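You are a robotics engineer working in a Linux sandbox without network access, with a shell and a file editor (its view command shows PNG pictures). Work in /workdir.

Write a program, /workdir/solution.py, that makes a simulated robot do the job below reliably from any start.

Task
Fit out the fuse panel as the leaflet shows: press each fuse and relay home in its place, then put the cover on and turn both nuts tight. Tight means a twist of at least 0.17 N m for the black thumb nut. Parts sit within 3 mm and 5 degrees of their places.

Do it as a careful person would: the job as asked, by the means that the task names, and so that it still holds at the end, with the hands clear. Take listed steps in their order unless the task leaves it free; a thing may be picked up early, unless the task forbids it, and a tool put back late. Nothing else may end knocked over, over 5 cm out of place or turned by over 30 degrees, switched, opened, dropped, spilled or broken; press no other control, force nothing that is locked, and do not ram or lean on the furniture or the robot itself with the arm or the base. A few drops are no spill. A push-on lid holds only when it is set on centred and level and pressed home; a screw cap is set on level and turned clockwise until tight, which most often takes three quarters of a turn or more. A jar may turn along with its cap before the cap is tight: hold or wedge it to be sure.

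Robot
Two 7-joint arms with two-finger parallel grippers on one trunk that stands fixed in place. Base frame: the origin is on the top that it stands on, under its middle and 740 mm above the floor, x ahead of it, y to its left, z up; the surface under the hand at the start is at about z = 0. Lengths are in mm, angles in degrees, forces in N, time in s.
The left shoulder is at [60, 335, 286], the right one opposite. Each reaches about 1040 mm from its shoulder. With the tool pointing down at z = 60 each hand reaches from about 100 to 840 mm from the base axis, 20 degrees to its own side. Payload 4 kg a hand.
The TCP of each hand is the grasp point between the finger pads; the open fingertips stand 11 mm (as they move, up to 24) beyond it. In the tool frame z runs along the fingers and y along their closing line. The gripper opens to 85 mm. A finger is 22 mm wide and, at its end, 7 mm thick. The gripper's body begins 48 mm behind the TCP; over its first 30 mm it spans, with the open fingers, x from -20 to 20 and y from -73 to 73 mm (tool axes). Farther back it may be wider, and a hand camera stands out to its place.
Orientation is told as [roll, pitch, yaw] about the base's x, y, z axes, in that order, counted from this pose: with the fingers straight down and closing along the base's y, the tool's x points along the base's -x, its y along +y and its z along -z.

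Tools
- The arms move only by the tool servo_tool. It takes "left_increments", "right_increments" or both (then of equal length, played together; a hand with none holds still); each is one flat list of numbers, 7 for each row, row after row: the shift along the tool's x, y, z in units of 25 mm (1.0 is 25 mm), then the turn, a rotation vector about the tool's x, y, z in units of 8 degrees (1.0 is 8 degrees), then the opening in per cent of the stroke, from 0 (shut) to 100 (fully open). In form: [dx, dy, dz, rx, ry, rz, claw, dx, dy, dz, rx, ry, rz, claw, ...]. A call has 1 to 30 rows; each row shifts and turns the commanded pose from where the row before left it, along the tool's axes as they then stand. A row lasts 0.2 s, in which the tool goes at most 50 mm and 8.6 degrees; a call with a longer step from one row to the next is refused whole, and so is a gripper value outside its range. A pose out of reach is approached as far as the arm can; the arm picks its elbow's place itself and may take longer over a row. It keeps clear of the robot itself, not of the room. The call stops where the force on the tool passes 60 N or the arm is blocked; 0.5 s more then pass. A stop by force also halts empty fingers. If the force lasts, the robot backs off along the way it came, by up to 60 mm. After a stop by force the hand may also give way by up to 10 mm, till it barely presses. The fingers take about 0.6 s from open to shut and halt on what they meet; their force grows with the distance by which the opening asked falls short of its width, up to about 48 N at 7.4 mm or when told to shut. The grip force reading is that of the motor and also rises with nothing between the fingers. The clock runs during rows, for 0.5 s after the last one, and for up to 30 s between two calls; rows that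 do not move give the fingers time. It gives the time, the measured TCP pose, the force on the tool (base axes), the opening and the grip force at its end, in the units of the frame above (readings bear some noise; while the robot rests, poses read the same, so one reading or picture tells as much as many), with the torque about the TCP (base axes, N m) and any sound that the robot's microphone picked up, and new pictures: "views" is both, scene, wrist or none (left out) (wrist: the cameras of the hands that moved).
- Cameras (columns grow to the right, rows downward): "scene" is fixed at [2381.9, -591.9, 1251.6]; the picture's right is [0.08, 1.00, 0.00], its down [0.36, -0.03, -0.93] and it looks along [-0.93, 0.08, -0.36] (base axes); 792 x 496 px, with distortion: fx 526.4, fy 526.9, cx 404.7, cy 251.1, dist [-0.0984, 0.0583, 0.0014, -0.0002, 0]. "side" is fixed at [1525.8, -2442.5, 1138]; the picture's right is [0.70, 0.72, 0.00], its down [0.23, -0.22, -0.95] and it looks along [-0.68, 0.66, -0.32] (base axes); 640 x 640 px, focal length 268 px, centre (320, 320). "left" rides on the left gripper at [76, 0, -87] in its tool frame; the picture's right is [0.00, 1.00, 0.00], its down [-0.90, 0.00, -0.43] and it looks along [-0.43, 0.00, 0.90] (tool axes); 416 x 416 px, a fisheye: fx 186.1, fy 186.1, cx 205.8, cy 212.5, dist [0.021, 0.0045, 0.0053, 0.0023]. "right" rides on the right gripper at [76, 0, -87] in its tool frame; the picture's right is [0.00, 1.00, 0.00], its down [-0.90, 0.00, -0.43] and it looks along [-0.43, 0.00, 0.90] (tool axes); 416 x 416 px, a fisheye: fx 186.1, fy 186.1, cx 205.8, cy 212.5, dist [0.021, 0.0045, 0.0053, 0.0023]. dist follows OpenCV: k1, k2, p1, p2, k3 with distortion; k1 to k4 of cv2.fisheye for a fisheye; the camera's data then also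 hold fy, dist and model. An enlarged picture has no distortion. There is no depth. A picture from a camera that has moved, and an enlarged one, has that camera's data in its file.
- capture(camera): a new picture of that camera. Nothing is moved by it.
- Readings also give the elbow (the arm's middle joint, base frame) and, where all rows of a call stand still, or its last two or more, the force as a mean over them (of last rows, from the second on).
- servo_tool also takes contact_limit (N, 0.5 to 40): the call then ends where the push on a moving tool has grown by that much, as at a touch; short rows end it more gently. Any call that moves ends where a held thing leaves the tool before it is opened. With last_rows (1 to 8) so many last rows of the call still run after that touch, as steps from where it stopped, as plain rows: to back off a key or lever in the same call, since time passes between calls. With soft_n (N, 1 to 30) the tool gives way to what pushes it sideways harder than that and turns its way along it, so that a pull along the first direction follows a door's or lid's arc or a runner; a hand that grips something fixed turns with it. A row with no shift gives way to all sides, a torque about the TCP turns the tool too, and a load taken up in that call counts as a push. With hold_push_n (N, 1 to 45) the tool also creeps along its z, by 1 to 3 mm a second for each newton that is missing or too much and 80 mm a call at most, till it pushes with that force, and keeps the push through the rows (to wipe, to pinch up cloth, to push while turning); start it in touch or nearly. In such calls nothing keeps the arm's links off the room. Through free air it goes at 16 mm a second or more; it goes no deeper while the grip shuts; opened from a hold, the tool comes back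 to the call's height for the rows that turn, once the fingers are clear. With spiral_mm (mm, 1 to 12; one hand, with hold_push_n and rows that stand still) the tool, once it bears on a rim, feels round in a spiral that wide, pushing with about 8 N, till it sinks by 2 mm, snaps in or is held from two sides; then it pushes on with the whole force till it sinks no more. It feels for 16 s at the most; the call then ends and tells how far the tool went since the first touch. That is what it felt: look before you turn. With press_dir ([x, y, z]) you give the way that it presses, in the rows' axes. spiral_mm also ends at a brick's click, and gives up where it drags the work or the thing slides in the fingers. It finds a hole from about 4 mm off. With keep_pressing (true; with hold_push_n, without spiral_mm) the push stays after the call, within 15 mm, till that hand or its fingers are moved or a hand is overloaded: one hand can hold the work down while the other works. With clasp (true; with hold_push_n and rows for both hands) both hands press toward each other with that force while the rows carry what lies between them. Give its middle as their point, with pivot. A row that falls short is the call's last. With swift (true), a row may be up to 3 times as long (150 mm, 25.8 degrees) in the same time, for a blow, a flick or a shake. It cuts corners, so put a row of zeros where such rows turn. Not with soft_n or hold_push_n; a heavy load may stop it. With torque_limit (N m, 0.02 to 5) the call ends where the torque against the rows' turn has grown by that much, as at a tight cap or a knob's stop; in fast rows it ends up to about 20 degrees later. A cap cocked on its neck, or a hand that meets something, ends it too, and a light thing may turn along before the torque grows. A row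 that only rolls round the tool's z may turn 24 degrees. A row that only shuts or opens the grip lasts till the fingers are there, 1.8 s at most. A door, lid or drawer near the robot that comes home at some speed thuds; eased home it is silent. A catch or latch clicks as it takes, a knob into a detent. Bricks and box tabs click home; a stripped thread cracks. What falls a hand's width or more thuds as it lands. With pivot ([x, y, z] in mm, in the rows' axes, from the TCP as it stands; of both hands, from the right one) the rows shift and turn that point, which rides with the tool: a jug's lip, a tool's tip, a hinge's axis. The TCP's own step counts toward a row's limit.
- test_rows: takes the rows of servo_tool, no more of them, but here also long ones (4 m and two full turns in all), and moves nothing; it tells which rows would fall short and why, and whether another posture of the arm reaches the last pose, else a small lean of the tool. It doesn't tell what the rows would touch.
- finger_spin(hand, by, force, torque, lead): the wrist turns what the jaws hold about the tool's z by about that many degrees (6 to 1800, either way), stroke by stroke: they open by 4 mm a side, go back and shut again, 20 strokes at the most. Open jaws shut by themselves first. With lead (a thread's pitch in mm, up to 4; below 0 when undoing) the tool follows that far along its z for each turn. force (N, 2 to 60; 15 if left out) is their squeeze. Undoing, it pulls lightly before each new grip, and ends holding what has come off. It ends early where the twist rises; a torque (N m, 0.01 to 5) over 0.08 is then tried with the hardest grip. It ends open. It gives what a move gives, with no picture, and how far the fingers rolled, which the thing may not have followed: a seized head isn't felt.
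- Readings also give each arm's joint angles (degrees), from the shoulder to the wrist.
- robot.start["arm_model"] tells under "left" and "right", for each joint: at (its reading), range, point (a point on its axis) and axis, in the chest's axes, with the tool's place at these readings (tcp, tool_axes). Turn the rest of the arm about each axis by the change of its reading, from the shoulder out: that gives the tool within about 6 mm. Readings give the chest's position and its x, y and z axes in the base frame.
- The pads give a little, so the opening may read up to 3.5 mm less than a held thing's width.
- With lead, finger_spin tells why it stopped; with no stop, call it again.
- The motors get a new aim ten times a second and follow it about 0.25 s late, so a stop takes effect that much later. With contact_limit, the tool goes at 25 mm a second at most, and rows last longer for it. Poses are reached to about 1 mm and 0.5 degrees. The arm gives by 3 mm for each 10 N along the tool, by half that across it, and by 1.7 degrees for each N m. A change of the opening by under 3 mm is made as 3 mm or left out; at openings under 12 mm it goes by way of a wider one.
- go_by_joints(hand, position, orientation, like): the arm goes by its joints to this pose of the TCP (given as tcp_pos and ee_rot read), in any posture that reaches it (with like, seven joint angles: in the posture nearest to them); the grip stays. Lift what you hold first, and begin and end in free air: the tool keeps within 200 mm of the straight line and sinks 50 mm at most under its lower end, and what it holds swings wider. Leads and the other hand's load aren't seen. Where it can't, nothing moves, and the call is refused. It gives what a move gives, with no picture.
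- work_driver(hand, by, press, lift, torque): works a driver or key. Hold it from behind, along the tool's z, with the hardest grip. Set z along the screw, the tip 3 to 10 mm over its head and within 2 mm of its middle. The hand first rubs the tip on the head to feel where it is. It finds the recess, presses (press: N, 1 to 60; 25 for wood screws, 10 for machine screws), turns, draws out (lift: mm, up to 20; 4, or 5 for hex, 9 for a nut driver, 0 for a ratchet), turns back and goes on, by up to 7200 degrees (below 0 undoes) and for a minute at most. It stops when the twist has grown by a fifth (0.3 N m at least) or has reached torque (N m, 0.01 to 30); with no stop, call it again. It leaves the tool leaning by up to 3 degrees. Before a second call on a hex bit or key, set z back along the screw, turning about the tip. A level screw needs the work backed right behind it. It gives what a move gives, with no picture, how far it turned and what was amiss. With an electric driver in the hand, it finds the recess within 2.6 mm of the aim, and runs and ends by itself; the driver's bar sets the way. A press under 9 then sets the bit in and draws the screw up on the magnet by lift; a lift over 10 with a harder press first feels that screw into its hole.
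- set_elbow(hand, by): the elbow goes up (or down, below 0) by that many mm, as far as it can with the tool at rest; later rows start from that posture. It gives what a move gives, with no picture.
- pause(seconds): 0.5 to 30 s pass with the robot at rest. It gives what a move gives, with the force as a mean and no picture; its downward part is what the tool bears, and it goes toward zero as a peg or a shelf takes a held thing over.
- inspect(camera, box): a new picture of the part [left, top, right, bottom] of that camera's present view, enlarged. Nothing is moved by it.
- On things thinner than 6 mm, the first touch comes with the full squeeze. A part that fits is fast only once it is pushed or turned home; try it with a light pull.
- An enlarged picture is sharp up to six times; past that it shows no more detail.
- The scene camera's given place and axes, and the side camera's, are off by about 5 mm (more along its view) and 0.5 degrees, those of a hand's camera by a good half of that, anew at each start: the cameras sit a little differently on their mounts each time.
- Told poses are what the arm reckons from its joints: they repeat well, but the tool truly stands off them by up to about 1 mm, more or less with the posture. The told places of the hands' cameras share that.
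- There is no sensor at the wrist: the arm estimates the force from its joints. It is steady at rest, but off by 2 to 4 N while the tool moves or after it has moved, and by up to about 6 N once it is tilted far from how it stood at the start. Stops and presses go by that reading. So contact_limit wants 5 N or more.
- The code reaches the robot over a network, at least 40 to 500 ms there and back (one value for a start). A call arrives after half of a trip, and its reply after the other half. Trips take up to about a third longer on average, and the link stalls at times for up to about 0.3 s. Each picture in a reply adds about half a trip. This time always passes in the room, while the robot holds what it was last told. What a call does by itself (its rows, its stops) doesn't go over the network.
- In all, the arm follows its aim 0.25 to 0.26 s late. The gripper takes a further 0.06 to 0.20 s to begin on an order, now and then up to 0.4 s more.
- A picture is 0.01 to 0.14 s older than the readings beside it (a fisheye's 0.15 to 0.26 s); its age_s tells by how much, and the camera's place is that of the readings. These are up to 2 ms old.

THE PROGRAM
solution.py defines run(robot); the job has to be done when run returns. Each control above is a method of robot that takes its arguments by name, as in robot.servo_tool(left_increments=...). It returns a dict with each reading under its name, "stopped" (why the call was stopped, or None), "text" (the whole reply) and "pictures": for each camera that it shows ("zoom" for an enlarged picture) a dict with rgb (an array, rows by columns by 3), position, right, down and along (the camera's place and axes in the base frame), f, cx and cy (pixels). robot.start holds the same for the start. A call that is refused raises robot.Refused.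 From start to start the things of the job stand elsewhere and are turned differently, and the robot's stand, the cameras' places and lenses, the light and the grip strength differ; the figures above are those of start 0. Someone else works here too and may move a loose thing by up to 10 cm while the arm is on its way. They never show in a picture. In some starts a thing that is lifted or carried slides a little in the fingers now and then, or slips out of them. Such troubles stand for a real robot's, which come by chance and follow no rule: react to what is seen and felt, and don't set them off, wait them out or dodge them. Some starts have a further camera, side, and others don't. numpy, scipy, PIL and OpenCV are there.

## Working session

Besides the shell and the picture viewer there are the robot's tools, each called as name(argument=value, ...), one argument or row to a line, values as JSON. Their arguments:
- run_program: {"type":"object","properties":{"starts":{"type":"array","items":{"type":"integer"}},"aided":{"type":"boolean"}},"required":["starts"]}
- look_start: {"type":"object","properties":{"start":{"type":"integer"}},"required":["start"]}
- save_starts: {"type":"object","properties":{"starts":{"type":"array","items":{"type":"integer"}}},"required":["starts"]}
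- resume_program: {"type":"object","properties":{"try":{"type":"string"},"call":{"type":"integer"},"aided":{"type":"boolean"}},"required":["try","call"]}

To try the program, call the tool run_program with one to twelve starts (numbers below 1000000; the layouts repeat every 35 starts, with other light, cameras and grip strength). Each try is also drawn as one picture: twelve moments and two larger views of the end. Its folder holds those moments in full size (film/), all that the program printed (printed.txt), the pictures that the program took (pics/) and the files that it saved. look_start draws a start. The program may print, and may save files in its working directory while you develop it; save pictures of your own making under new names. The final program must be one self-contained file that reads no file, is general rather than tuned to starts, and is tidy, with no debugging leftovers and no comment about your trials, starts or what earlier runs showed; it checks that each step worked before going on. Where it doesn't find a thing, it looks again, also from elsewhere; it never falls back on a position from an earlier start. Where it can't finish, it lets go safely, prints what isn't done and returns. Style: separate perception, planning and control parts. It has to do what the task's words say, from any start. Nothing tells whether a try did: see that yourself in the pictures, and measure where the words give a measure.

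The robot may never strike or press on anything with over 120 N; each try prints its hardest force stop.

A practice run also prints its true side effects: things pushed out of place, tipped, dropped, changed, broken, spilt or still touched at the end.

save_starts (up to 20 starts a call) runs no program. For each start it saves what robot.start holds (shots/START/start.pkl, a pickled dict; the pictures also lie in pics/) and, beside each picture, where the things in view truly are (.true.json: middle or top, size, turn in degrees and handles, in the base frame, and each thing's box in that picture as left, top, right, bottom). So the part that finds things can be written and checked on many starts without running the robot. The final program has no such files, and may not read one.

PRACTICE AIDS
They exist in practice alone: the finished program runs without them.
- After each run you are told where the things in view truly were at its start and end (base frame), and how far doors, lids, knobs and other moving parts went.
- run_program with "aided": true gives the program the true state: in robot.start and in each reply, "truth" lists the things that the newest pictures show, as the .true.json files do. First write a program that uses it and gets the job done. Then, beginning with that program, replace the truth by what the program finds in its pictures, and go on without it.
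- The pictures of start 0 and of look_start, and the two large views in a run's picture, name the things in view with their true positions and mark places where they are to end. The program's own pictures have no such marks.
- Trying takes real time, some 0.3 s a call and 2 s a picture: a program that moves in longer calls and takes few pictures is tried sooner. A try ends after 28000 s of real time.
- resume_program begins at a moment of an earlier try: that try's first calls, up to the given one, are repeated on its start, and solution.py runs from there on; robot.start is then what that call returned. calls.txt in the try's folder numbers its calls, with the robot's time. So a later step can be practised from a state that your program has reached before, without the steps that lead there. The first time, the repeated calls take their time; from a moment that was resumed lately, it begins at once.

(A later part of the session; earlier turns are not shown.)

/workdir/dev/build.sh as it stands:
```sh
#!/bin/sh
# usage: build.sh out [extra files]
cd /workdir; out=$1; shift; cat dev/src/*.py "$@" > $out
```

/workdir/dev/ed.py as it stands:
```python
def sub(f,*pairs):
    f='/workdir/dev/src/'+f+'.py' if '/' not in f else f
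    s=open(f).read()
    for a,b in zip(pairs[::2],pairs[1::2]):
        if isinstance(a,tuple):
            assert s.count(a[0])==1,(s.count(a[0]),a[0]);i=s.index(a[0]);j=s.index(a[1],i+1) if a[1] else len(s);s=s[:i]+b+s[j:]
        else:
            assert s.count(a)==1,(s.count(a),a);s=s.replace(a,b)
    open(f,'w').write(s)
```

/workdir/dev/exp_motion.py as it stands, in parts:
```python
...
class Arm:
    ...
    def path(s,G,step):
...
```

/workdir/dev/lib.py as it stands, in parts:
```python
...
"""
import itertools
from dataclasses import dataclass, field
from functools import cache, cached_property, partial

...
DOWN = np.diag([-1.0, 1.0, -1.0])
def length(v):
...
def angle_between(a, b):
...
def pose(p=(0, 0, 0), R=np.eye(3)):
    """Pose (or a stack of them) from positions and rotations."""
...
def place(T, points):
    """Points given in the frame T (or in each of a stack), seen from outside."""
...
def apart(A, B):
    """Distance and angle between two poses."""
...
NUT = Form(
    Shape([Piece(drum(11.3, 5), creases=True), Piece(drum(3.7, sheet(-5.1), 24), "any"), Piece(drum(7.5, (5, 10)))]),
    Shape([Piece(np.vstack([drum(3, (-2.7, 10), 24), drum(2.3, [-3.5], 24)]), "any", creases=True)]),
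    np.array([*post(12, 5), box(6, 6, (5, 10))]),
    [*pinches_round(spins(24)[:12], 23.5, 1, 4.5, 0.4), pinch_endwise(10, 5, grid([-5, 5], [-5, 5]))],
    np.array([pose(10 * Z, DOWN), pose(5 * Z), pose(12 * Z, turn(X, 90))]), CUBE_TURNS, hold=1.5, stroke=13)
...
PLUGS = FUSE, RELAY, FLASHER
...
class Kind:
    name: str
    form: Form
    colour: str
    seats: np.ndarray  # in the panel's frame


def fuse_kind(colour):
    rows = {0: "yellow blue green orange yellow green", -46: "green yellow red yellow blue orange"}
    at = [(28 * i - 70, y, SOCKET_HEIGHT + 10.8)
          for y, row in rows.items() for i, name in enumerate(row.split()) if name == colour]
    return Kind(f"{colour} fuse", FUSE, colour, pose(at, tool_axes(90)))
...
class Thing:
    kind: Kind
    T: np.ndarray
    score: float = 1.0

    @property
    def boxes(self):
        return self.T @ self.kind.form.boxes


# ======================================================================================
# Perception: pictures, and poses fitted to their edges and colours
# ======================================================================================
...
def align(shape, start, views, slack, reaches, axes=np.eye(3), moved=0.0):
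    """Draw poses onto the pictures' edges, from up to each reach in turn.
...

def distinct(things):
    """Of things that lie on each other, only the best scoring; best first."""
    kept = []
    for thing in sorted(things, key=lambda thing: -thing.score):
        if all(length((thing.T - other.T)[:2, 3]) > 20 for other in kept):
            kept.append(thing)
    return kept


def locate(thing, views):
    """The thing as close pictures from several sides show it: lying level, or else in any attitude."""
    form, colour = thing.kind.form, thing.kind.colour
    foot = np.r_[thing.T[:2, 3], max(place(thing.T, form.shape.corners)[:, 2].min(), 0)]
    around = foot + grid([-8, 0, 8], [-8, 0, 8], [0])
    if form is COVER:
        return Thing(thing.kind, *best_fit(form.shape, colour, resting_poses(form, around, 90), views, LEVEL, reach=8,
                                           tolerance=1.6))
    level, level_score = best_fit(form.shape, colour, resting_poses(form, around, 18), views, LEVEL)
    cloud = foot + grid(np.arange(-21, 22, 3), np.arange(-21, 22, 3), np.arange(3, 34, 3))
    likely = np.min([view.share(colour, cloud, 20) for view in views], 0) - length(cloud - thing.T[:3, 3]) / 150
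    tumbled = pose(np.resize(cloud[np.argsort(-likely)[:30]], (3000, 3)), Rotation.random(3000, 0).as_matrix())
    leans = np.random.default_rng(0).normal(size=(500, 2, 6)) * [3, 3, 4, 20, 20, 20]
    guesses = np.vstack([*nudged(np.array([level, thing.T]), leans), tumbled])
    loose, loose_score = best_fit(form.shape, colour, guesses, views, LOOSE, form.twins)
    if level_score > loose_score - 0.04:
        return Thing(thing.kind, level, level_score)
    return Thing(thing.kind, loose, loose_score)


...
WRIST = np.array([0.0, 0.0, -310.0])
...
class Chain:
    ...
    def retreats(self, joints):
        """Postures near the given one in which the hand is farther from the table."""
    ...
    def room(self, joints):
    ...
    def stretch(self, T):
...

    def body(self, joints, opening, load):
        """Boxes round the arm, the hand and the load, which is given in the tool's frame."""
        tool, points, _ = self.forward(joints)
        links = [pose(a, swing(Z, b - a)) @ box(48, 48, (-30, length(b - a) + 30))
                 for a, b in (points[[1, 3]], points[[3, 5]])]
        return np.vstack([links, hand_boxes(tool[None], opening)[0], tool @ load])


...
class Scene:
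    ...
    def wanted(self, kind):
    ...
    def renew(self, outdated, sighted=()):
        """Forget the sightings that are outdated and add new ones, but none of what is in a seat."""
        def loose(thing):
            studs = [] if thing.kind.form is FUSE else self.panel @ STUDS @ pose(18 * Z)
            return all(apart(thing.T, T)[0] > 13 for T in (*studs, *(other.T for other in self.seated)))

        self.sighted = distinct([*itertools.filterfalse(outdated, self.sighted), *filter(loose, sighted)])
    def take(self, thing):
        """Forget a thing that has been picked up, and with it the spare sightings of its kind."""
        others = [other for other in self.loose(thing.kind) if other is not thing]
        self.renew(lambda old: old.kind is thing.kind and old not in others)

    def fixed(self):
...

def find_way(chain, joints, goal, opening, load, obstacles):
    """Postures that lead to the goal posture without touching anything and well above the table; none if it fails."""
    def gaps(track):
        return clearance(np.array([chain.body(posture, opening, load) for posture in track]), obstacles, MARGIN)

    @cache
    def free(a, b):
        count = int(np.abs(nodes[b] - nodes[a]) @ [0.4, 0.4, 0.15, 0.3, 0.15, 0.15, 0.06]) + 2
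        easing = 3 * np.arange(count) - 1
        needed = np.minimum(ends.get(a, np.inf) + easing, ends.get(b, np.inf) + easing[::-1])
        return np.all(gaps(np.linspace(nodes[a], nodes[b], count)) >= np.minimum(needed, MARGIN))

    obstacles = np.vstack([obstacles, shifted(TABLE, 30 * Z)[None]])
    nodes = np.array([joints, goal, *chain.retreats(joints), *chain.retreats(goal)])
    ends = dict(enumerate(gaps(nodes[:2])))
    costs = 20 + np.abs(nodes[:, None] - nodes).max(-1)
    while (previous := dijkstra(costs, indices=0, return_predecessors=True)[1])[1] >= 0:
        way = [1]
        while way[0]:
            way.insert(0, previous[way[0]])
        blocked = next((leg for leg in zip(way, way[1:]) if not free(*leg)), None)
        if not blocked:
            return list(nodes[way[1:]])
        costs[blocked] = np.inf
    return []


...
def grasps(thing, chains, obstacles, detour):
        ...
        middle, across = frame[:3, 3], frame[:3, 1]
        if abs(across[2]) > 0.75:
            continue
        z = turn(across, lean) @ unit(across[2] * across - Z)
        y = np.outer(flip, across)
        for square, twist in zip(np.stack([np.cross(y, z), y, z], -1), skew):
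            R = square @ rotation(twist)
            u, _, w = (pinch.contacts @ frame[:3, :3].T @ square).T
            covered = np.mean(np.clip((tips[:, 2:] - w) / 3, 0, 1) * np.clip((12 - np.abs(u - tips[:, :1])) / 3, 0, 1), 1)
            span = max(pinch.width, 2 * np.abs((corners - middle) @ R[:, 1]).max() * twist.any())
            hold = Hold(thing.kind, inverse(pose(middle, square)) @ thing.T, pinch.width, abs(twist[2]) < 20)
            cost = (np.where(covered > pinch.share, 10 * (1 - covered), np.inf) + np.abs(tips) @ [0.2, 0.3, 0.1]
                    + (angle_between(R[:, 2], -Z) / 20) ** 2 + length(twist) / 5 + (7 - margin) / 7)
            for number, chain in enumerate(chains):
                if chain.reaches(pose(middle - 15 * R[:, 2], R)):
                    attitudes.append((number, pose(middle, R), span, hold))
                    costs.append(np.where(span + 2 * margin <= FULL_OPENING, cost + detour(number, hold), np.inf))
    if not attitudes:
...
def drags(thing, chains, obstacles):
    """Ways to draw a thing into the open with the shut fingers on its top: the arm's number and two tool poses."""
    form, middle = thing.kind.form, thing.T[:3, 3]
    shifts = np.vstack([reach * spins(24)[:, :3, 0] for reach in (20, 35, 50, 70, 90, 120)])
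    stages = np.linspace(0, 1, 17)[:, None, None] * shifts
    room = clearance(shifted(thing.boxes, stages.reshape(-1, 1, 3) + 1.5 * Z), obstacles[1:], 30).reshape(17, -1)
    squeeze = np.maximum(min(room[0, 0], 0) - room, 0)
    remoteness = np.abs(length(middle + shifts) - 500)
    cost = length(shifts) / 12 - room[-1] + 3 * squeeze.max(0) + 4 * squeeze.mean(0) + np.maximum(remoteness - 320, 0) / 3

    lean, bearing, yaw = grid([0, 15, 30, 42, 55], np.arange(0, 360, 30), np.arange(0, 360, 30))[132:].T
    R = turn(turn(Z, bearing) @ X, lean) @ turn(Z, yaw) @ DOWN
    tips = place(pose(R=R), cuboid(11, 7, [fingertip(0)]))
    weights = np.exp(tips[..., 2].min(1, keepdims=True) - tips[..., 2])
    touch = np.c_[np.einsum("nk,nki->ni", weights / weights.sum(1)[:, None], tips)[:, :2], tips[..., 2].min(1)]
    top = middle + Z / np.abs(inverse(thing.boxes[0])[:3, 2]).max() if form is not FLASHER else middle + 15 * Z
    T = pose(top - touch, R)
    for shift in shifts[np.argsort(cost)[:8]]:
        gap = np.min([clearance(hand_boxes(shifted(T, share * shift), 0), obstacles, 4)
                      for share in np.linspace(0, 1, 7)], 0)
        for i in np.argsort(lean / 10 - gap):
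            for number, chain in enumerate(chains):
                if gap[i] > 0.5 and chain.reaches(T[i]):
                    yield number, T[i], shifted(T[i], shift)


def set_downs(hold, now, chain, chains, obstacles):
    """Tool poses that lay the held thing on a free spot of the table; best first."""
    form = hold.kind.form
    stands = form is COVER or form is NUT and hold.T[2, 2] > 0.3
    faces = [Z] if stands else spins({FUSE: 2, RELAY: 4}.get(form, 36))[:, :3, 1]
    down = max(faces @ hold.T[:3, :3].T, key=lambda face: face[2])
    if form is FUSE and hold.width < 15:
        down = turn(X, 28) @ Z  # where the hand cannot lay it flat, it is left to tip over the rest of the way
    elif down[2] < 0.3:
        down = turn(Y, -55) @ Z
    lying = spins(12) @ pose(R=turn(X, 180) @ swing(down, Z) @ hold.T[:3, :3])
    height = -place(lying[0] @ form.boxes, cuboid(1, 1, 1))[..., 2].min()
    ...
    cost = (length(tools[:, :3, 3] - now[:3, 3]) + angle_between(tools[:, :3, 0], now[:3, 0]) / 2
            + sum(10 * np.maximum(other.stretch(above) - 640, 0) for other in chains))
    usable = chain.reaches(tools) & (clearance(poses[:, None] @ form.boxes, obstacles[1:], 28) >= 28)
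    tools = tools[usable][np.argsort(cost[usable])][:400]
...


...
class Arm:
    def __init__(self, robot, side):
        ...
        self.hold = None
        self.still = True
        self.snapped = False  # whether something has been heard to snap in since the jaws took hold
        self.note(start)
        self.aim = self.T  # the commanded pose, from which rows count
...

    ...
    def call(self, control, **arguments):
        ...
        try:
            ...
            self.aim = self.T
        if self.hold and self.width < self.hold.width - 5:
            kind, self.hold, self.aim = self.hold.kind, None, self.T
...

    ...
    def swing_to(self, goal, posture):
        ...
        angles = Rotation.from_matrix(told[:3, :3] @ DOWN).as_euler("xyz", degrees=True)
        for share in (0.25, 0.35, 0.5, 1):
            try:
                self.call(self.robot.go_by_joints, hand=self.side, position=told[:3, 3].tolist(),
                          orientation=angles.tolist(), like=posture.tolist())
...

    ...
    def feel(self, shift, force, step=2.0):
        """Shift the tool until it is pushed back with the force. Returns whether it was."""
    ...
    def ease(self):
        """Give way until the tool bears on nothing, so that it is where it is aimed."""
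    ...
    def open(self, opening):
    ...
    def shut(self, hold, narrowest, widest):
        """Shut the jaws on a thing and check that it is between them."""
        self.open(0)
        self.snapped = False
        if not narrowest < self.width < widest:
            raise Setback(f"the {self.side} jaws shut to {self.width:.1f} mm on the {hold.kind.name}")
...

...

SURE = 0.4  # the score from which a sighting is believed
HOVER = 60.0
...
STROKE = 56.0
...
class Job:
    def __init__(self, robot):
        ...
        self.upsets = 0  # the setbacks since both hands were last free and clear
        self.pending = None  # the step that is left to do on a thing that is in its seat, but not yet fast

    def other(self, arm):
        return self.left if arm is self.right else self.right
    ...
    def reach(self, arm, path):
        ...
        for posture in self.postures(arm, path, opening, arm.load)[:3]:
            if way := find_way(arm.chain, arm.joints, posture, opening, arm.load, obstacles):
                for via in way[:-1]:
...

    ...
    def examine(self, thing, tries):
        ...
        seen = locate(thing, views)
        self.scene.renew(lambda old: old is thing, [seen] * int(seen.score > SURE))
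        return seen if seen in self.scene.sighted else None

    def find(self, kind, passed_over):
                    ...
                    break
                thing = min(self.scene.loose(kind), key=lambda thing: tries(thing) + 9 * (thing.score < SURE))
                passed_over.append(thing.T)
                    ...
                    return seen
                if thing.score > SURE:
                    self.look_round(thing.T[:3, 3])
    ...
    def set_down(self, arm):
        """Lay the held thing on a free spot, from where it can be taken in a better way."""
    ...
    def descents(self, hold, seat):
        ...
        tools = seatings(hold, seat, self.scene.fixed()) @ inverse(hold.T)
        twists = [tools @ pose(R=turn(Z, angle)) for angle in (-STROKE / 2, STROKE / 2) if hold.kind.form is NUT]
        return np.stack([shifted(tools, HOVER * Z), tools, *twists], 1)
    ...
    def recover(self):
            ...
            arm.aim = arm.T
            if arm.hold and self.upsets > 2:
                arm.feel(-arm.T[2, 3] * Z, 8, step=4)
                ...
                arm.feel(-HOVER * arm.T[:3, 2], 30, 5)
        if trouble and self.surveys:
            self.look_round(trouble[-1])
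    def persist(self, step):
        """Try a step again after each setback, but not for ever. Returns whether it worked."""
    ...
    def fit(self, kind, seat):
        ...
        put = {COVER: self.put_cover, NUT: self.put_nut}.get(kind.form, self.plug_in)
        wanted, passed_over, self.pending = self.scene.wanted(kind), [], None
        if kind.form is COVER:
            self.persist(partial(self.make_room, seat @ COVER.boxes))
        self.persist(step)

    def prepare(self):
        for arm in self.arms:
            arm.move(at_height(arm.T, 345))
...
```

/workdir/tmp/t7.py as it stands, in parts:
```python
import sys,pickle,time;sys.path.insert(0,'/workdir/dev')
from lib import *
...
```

```bash
cd /workdir; cat > tmp/e.py <<'E'
import sys;sys.path.insert(0,'/workdir/dev')
from ed import sub
sub('b_models',
"""    seats: np.ndarray  # in the panel's frame
""","""    seats: np.ndarray  # in the panel's frame

    @property
    def sure(self):
        \"\"\"The score from which a close sighting is believed; plain grey things are the easiest to mistake.\"\"\"
        return 0.46 if self.form is NUT else 0.4 if self.colour in ("white", "silver", "black") else 0.36
""")
sub('c_see',
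('def distinct(things)','def locate'),'''def distinct(things):
    """Of things that lie on each other, only the best scoring and its close rivals of other kinds; best first."""
    kept = []
    for thing in sorted(things, key=lambda thing: -thing.score):
        rivals = [other for other in kept if length((thing.T - other.T)[:2, 3]) < 20]
        if all(other.kind is not thing.kind and thing.score > 0.8 * other.score for other in rivals):
            kept.append(thing)
    return kept


''')
sub('d_plan',
"""            return all(apart(thing.T, T)[0] > 13 for T in (*studs, *(other.T for other in self.seated)))
""","""            return all(length((thing.T - T)[:3, 3] * (1, 1, 0.6)) > 13
                       for T in (*studs, *(other.T for other in self.seated)))
""",
"""        self.renew(lambda old: old.kind is thing.kind and old not in others)
""","""        self.renew(lambda old: old.kind is thing.kind and old not in others or apart(old.T, thing.T)[0] < 12)
""",
'''def find_way(chain, joints, goal, opening, load, obstacles):
    """Postures that lead to the goal posture without touching anything and well above the table; none if it fails."""
''','''def find_way(chain, joints, goal, opening, load, obstacles, trail):
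    """Postures that lead to the goal posture without touching anything and well above the table; none if it fails.

    The trail holds the postures by which the arm came, and by which it may have to go back.
    """
''',
"*chain.retreats(goal)])","*chain.retreats(goal), *trail])",
"""            covered = np.mean(np.clip((tips[:, 2:] - w) / 3, 0, 1) * np.clip((12 - np.abs(u - tips[:, :1])) / 3, 0, 1), 1)
""","""            depth = tips[:, 2:] - w - pinch.width / 2 * np.radians(abs(twist[0]))
            covered = np.mean(np.clip(depth / 3, 0, 1) * np.clip((12 - np.abs(u - tips[:, :1])) / 3, 0, 1), 1)
""",
"""    remoteness = np.abs(length(middle + shifts) - 500)
    cost = length(shifts) / 12 - room[-1] + 3 * squeeze.max(0) + 4 * squeeze.mean(0) + np.maximum(remoteness - 320, 0) / 3
""","""    remoteness = np.min([chain.discomfort(pose(middle + shifts + 20 * Z, DOWN)) for chain in chains], 0)
    cost = length(shifts) / 12 - room[-1] + 3 * squeeze.max(0) + 4 * squeeze.mean(0) + remoteness / 6
""",
"""            + sum(10 * np.maximum(other.stretch(above) - 640, 0) for other in chains))
""","""            + 2 * chain.discomfort(tools) + sum(10 * np.maximum(other.stretch(above) - 640, 0) for other in chains))
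""",
"""    def body(self, joints""","""    def discomfort(self, T):
        \"\"\"How far the wrist is outside the space in which the arm moves with ease.\"\"\"
        bearing = angle_between((place(T, WRIST) - self.shoulder) * (X + Y), X)
        return np.maximum(self.stretch(T) - 680, 0) + 6 * np.maximum(bearing - 65, 0)

    def body(self, joints""",
'''    @property
    def passable(self):''','''    @property
    def endwise(self):
        """Whether one pad bears on the tips of its contacts."""
        return self.kind.form in PLUGS and abs(self.T[1, 2]) > 0.9

    @property
    def passable(self):''')
sub('a_head',"import itertools\n","import itertools\nfrom collections import deque\n")
sub('e_arm',
"""        self.still = True
        self.snapped = False  #""","""        self.still = True
        self.trail = deque(maxlen=5)  # the last postures from which it has travelled
        self.snapped = False  #""",
"""        for share in (0.25, 0.35, 0.5, 1):
            try:""","""        for share in (0.25, 0.35, 0.5, 1):
            self.trail.append(self.joints)
            try:""",
'''        self.open(0)
        self.snapped = False
''','''        if hold.endwise:  # the full squeeze could drive the contacts into the pad
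            self.open(hold.width - 3)
        if not hold.endwise or self.width < hold.width - 2.2:
            self.open(0)
        self.snapped = False
''',
"if self.hold and self.width < self.hold.width - 5:","if self.hold and self.width < max(self.hold.width - 5, self.opening + 0.5):")
sub('f_job',
"SURE = 0.4  # the score from which a sighting is believed","SURE = 0.4  # the score from which a measurement is believed",
"opening, arm.load, obstacles):","opening, arm.load, obstacles, arm.trail):",
"[seen] * int(seen.score > SURE)","[seen] * int(seen.score > thing.kind.sure)",
"9 * (thing.score < SURE)","9 * (thing.score < kind.sure)",
"if thing.score > SURE:","if thing.score > kind.sure:",
"for angle in (-STROKE / 2, STROKE / 2) if hold.kind.form is NUT]","for angle in (-70, 70) if hold.kind.form is NUT]",
"""but not yet fast
""","""but not yet fast
        self.put_off = {}  # such steps, by their seats, while other seats are worked on
""",
("            if arm.hold and self.upsets > 2:","        if trouble and"),"""            if arm.hold and self.upsets < 3:
                self.set_down(arm)
            elif arm.hold or self.upsets == 1 and arm.T[2, 3] < 170:
                if arm.hold:
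                    arm.feel(-arm.T[2, 3] * Z, 8, step=4)
                arm.open(arm.width + 6)
                arm.feel(-HOVER * arm.T[:3, 2], 30, 5)
""",
"""        wanted, passed_over, self.pending = self.scene.wanted(kind), [], None
""","""        wanted, passed_over, self.pending = self.scene.wanted(kind), [], self.put_off.get(seat.tobytes())
""",
"""        self.persist(step)

    def prepare""","""        self.persist(step)
        self.put_off[seat.tobytes()] = self.pending

    def prepare""")
E
python tmp/e.py; dev/build.sh dev/lib.py; dev/build.sh solution.py dev/dbg.py; cat tmp/t7.py | head -30; python -c "import solution"; awk 'length>120{print FILENAME": "FNR}' dev/src/*.py; sed -n '/^def _survey2/,+2p' solution.py
```

```text
import sys,pickle,time;sys.path.insert(0,'/workdir/dev')
from lib import *
import u,multiprocessing as mp
F=pickle.load(open('tmp/found.pkl','rb'));PL=pickle.load(open('tmp/panels.pkl','rb'))
class Rb: start=pickle.load(open('/workdir/shots/0/start.pkl','rb'))
def one(s):
    job=Job(Rb);o=[]
    c=[t for t in u.truth(s) if 'cover' in t['name']][0]
    job.scene=sc=Scene(*PL[s],[Thing(LEAFLET[-2],pose((*c['centre'][:2],59),tool_axes(c['yaw'])),1)]+[Thing(LEAFLET[k],shifted(T,4*Z*(k==10)),v) for k,T,v in F[s] if T[2,3]<17])
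    for k in LEAFLET:
        for th,seat in zip(sc.loose(k),sc.panel@k.seats):
            t=time.time();g=None
            def detour(n,h):
                a=job.arms[n];return 8*(not(h.upright and a.serves(seat) or h.passable and job.other(a).serves(seat)))
            for i,(n,T,op,h) in enumerate(itertools.islice(grasps(th,[a.chain for a in job.arms],sc.obstacles(th),detour),60)):
                if job.postures(job.arms[n],[T@pose(-60*Z),T,shifted(T,60*Z)],max(op,40)): g=1;break
            q=place(inverse(sc.panel),th.T[:3,3]).round().astype(int)
            if g is None: o.append(f'NONE {k.name}{q}');pickle.dump((s,LEAFLET.index(k),th.T,sc.obstacles(th)),open(f'tmp/none/{s}_{len(o)}.pkl','wb'))
            elif k.form in (COVER,NUT): pass
            elif detour(n,h): o.append(f'det {k.colour} w{h.width:.0f}')
            if time.time()-t>5: o.append(f'{time.time()-t:.0f}s')
            sc.sighted.remove(th);sc.seated.append(Thing(k,seat))
    return f'{s}: '+'; '.join(o)
if __name__=='__main__':
    with mp.Pool(2) as p: print('\n'.join(p.map(one,range(35))))
dev/src/c_see.py: 190
dev/src/e_arm.py: 118
def _survey2(self):
    if self.surveys > 5: raise SystemExit('too many surveys')
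    _survey(self)
```

```bash
cd /workdir; cat > tmp/e.py <<'E'
import sys;sys.path.insert(0,'/workdir/dev')
from ed import sub
sub('d_plan'," or apart(old.T, thing.T)[0] < 12)",")")
sub('f_job',"""        self.scene.renew(lambda old: old is thing, [seen] * int(seen.score > thing.kind.sure))
""","""        believed = bool(seen.score > thing.kind.sure)
        self.scene.renew(lambda old: old is thing or believed and apart(old.T, seen.T)[0] < 15, believed * [seen])
""")
sub('c_see',"""    poses, oddness = align(shape, np.resize(T @ twins, (count, 4, 4)), views, slack, np.geomspace(2, 0.3, 9), axes, trials)
""","""    starts = np.resize(T @ twins, (count, 4, 4))
    poses, oddness = align(shape, starts, views, slack, np.geomspace(2, 0.3, 9), axes, trials)
""")
sub('e_arm',"Bring points of the tool over their places at the goal; the joints move in steps, so it may take some goes.","Bring points of the tool over their places at the goal; the joints move in steps, so it takes some goes.")
E
python tmp/e.py; dev/build.sh dev/lib.py; dev/build.sh solution.py dev/dbg.py; time OMP_NUM_THREADS=1 python tmp/t7.py | grep -o 'NONE [^;]*' | sort | tr '\n' ';'; sed -i 's/self.surveys > 5/self.surveys > 7/' dev/dbg.py;  dev/build.sh solution.py dev/dbg.py
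```

```text
NONE blue fuse[-109  -19    8];NONE blue fuse[-147   79    4];NONE blue fuse[-431   54    4];NONE blue fuse[112 -21   9];NONE blue fuse[140  58   4];NONE blue fuse[167  96   4];NONE cover[414  46  59];NONE green fuse[ 207 -101    4];NONE green fuse[-104   36    8];NONE orange fuse[-4 91  4];NONE orange fuse[-45 -87   4];NONE orange fuse[43 94  5];NONE thumb nut[104  11  14];NONE yellow fuse[-102  -29    9];NONE yellow fuse[-263   35    4];NONE yellow fuse[-28  91   5];NONE yellow fuse[-425  -13    4];NONE yellow fuse[-435    6    4];NONE yellow fuse[-97 -12   8];
real	3m40.215s
user	6m15.956s
sys	0m7.606s
```

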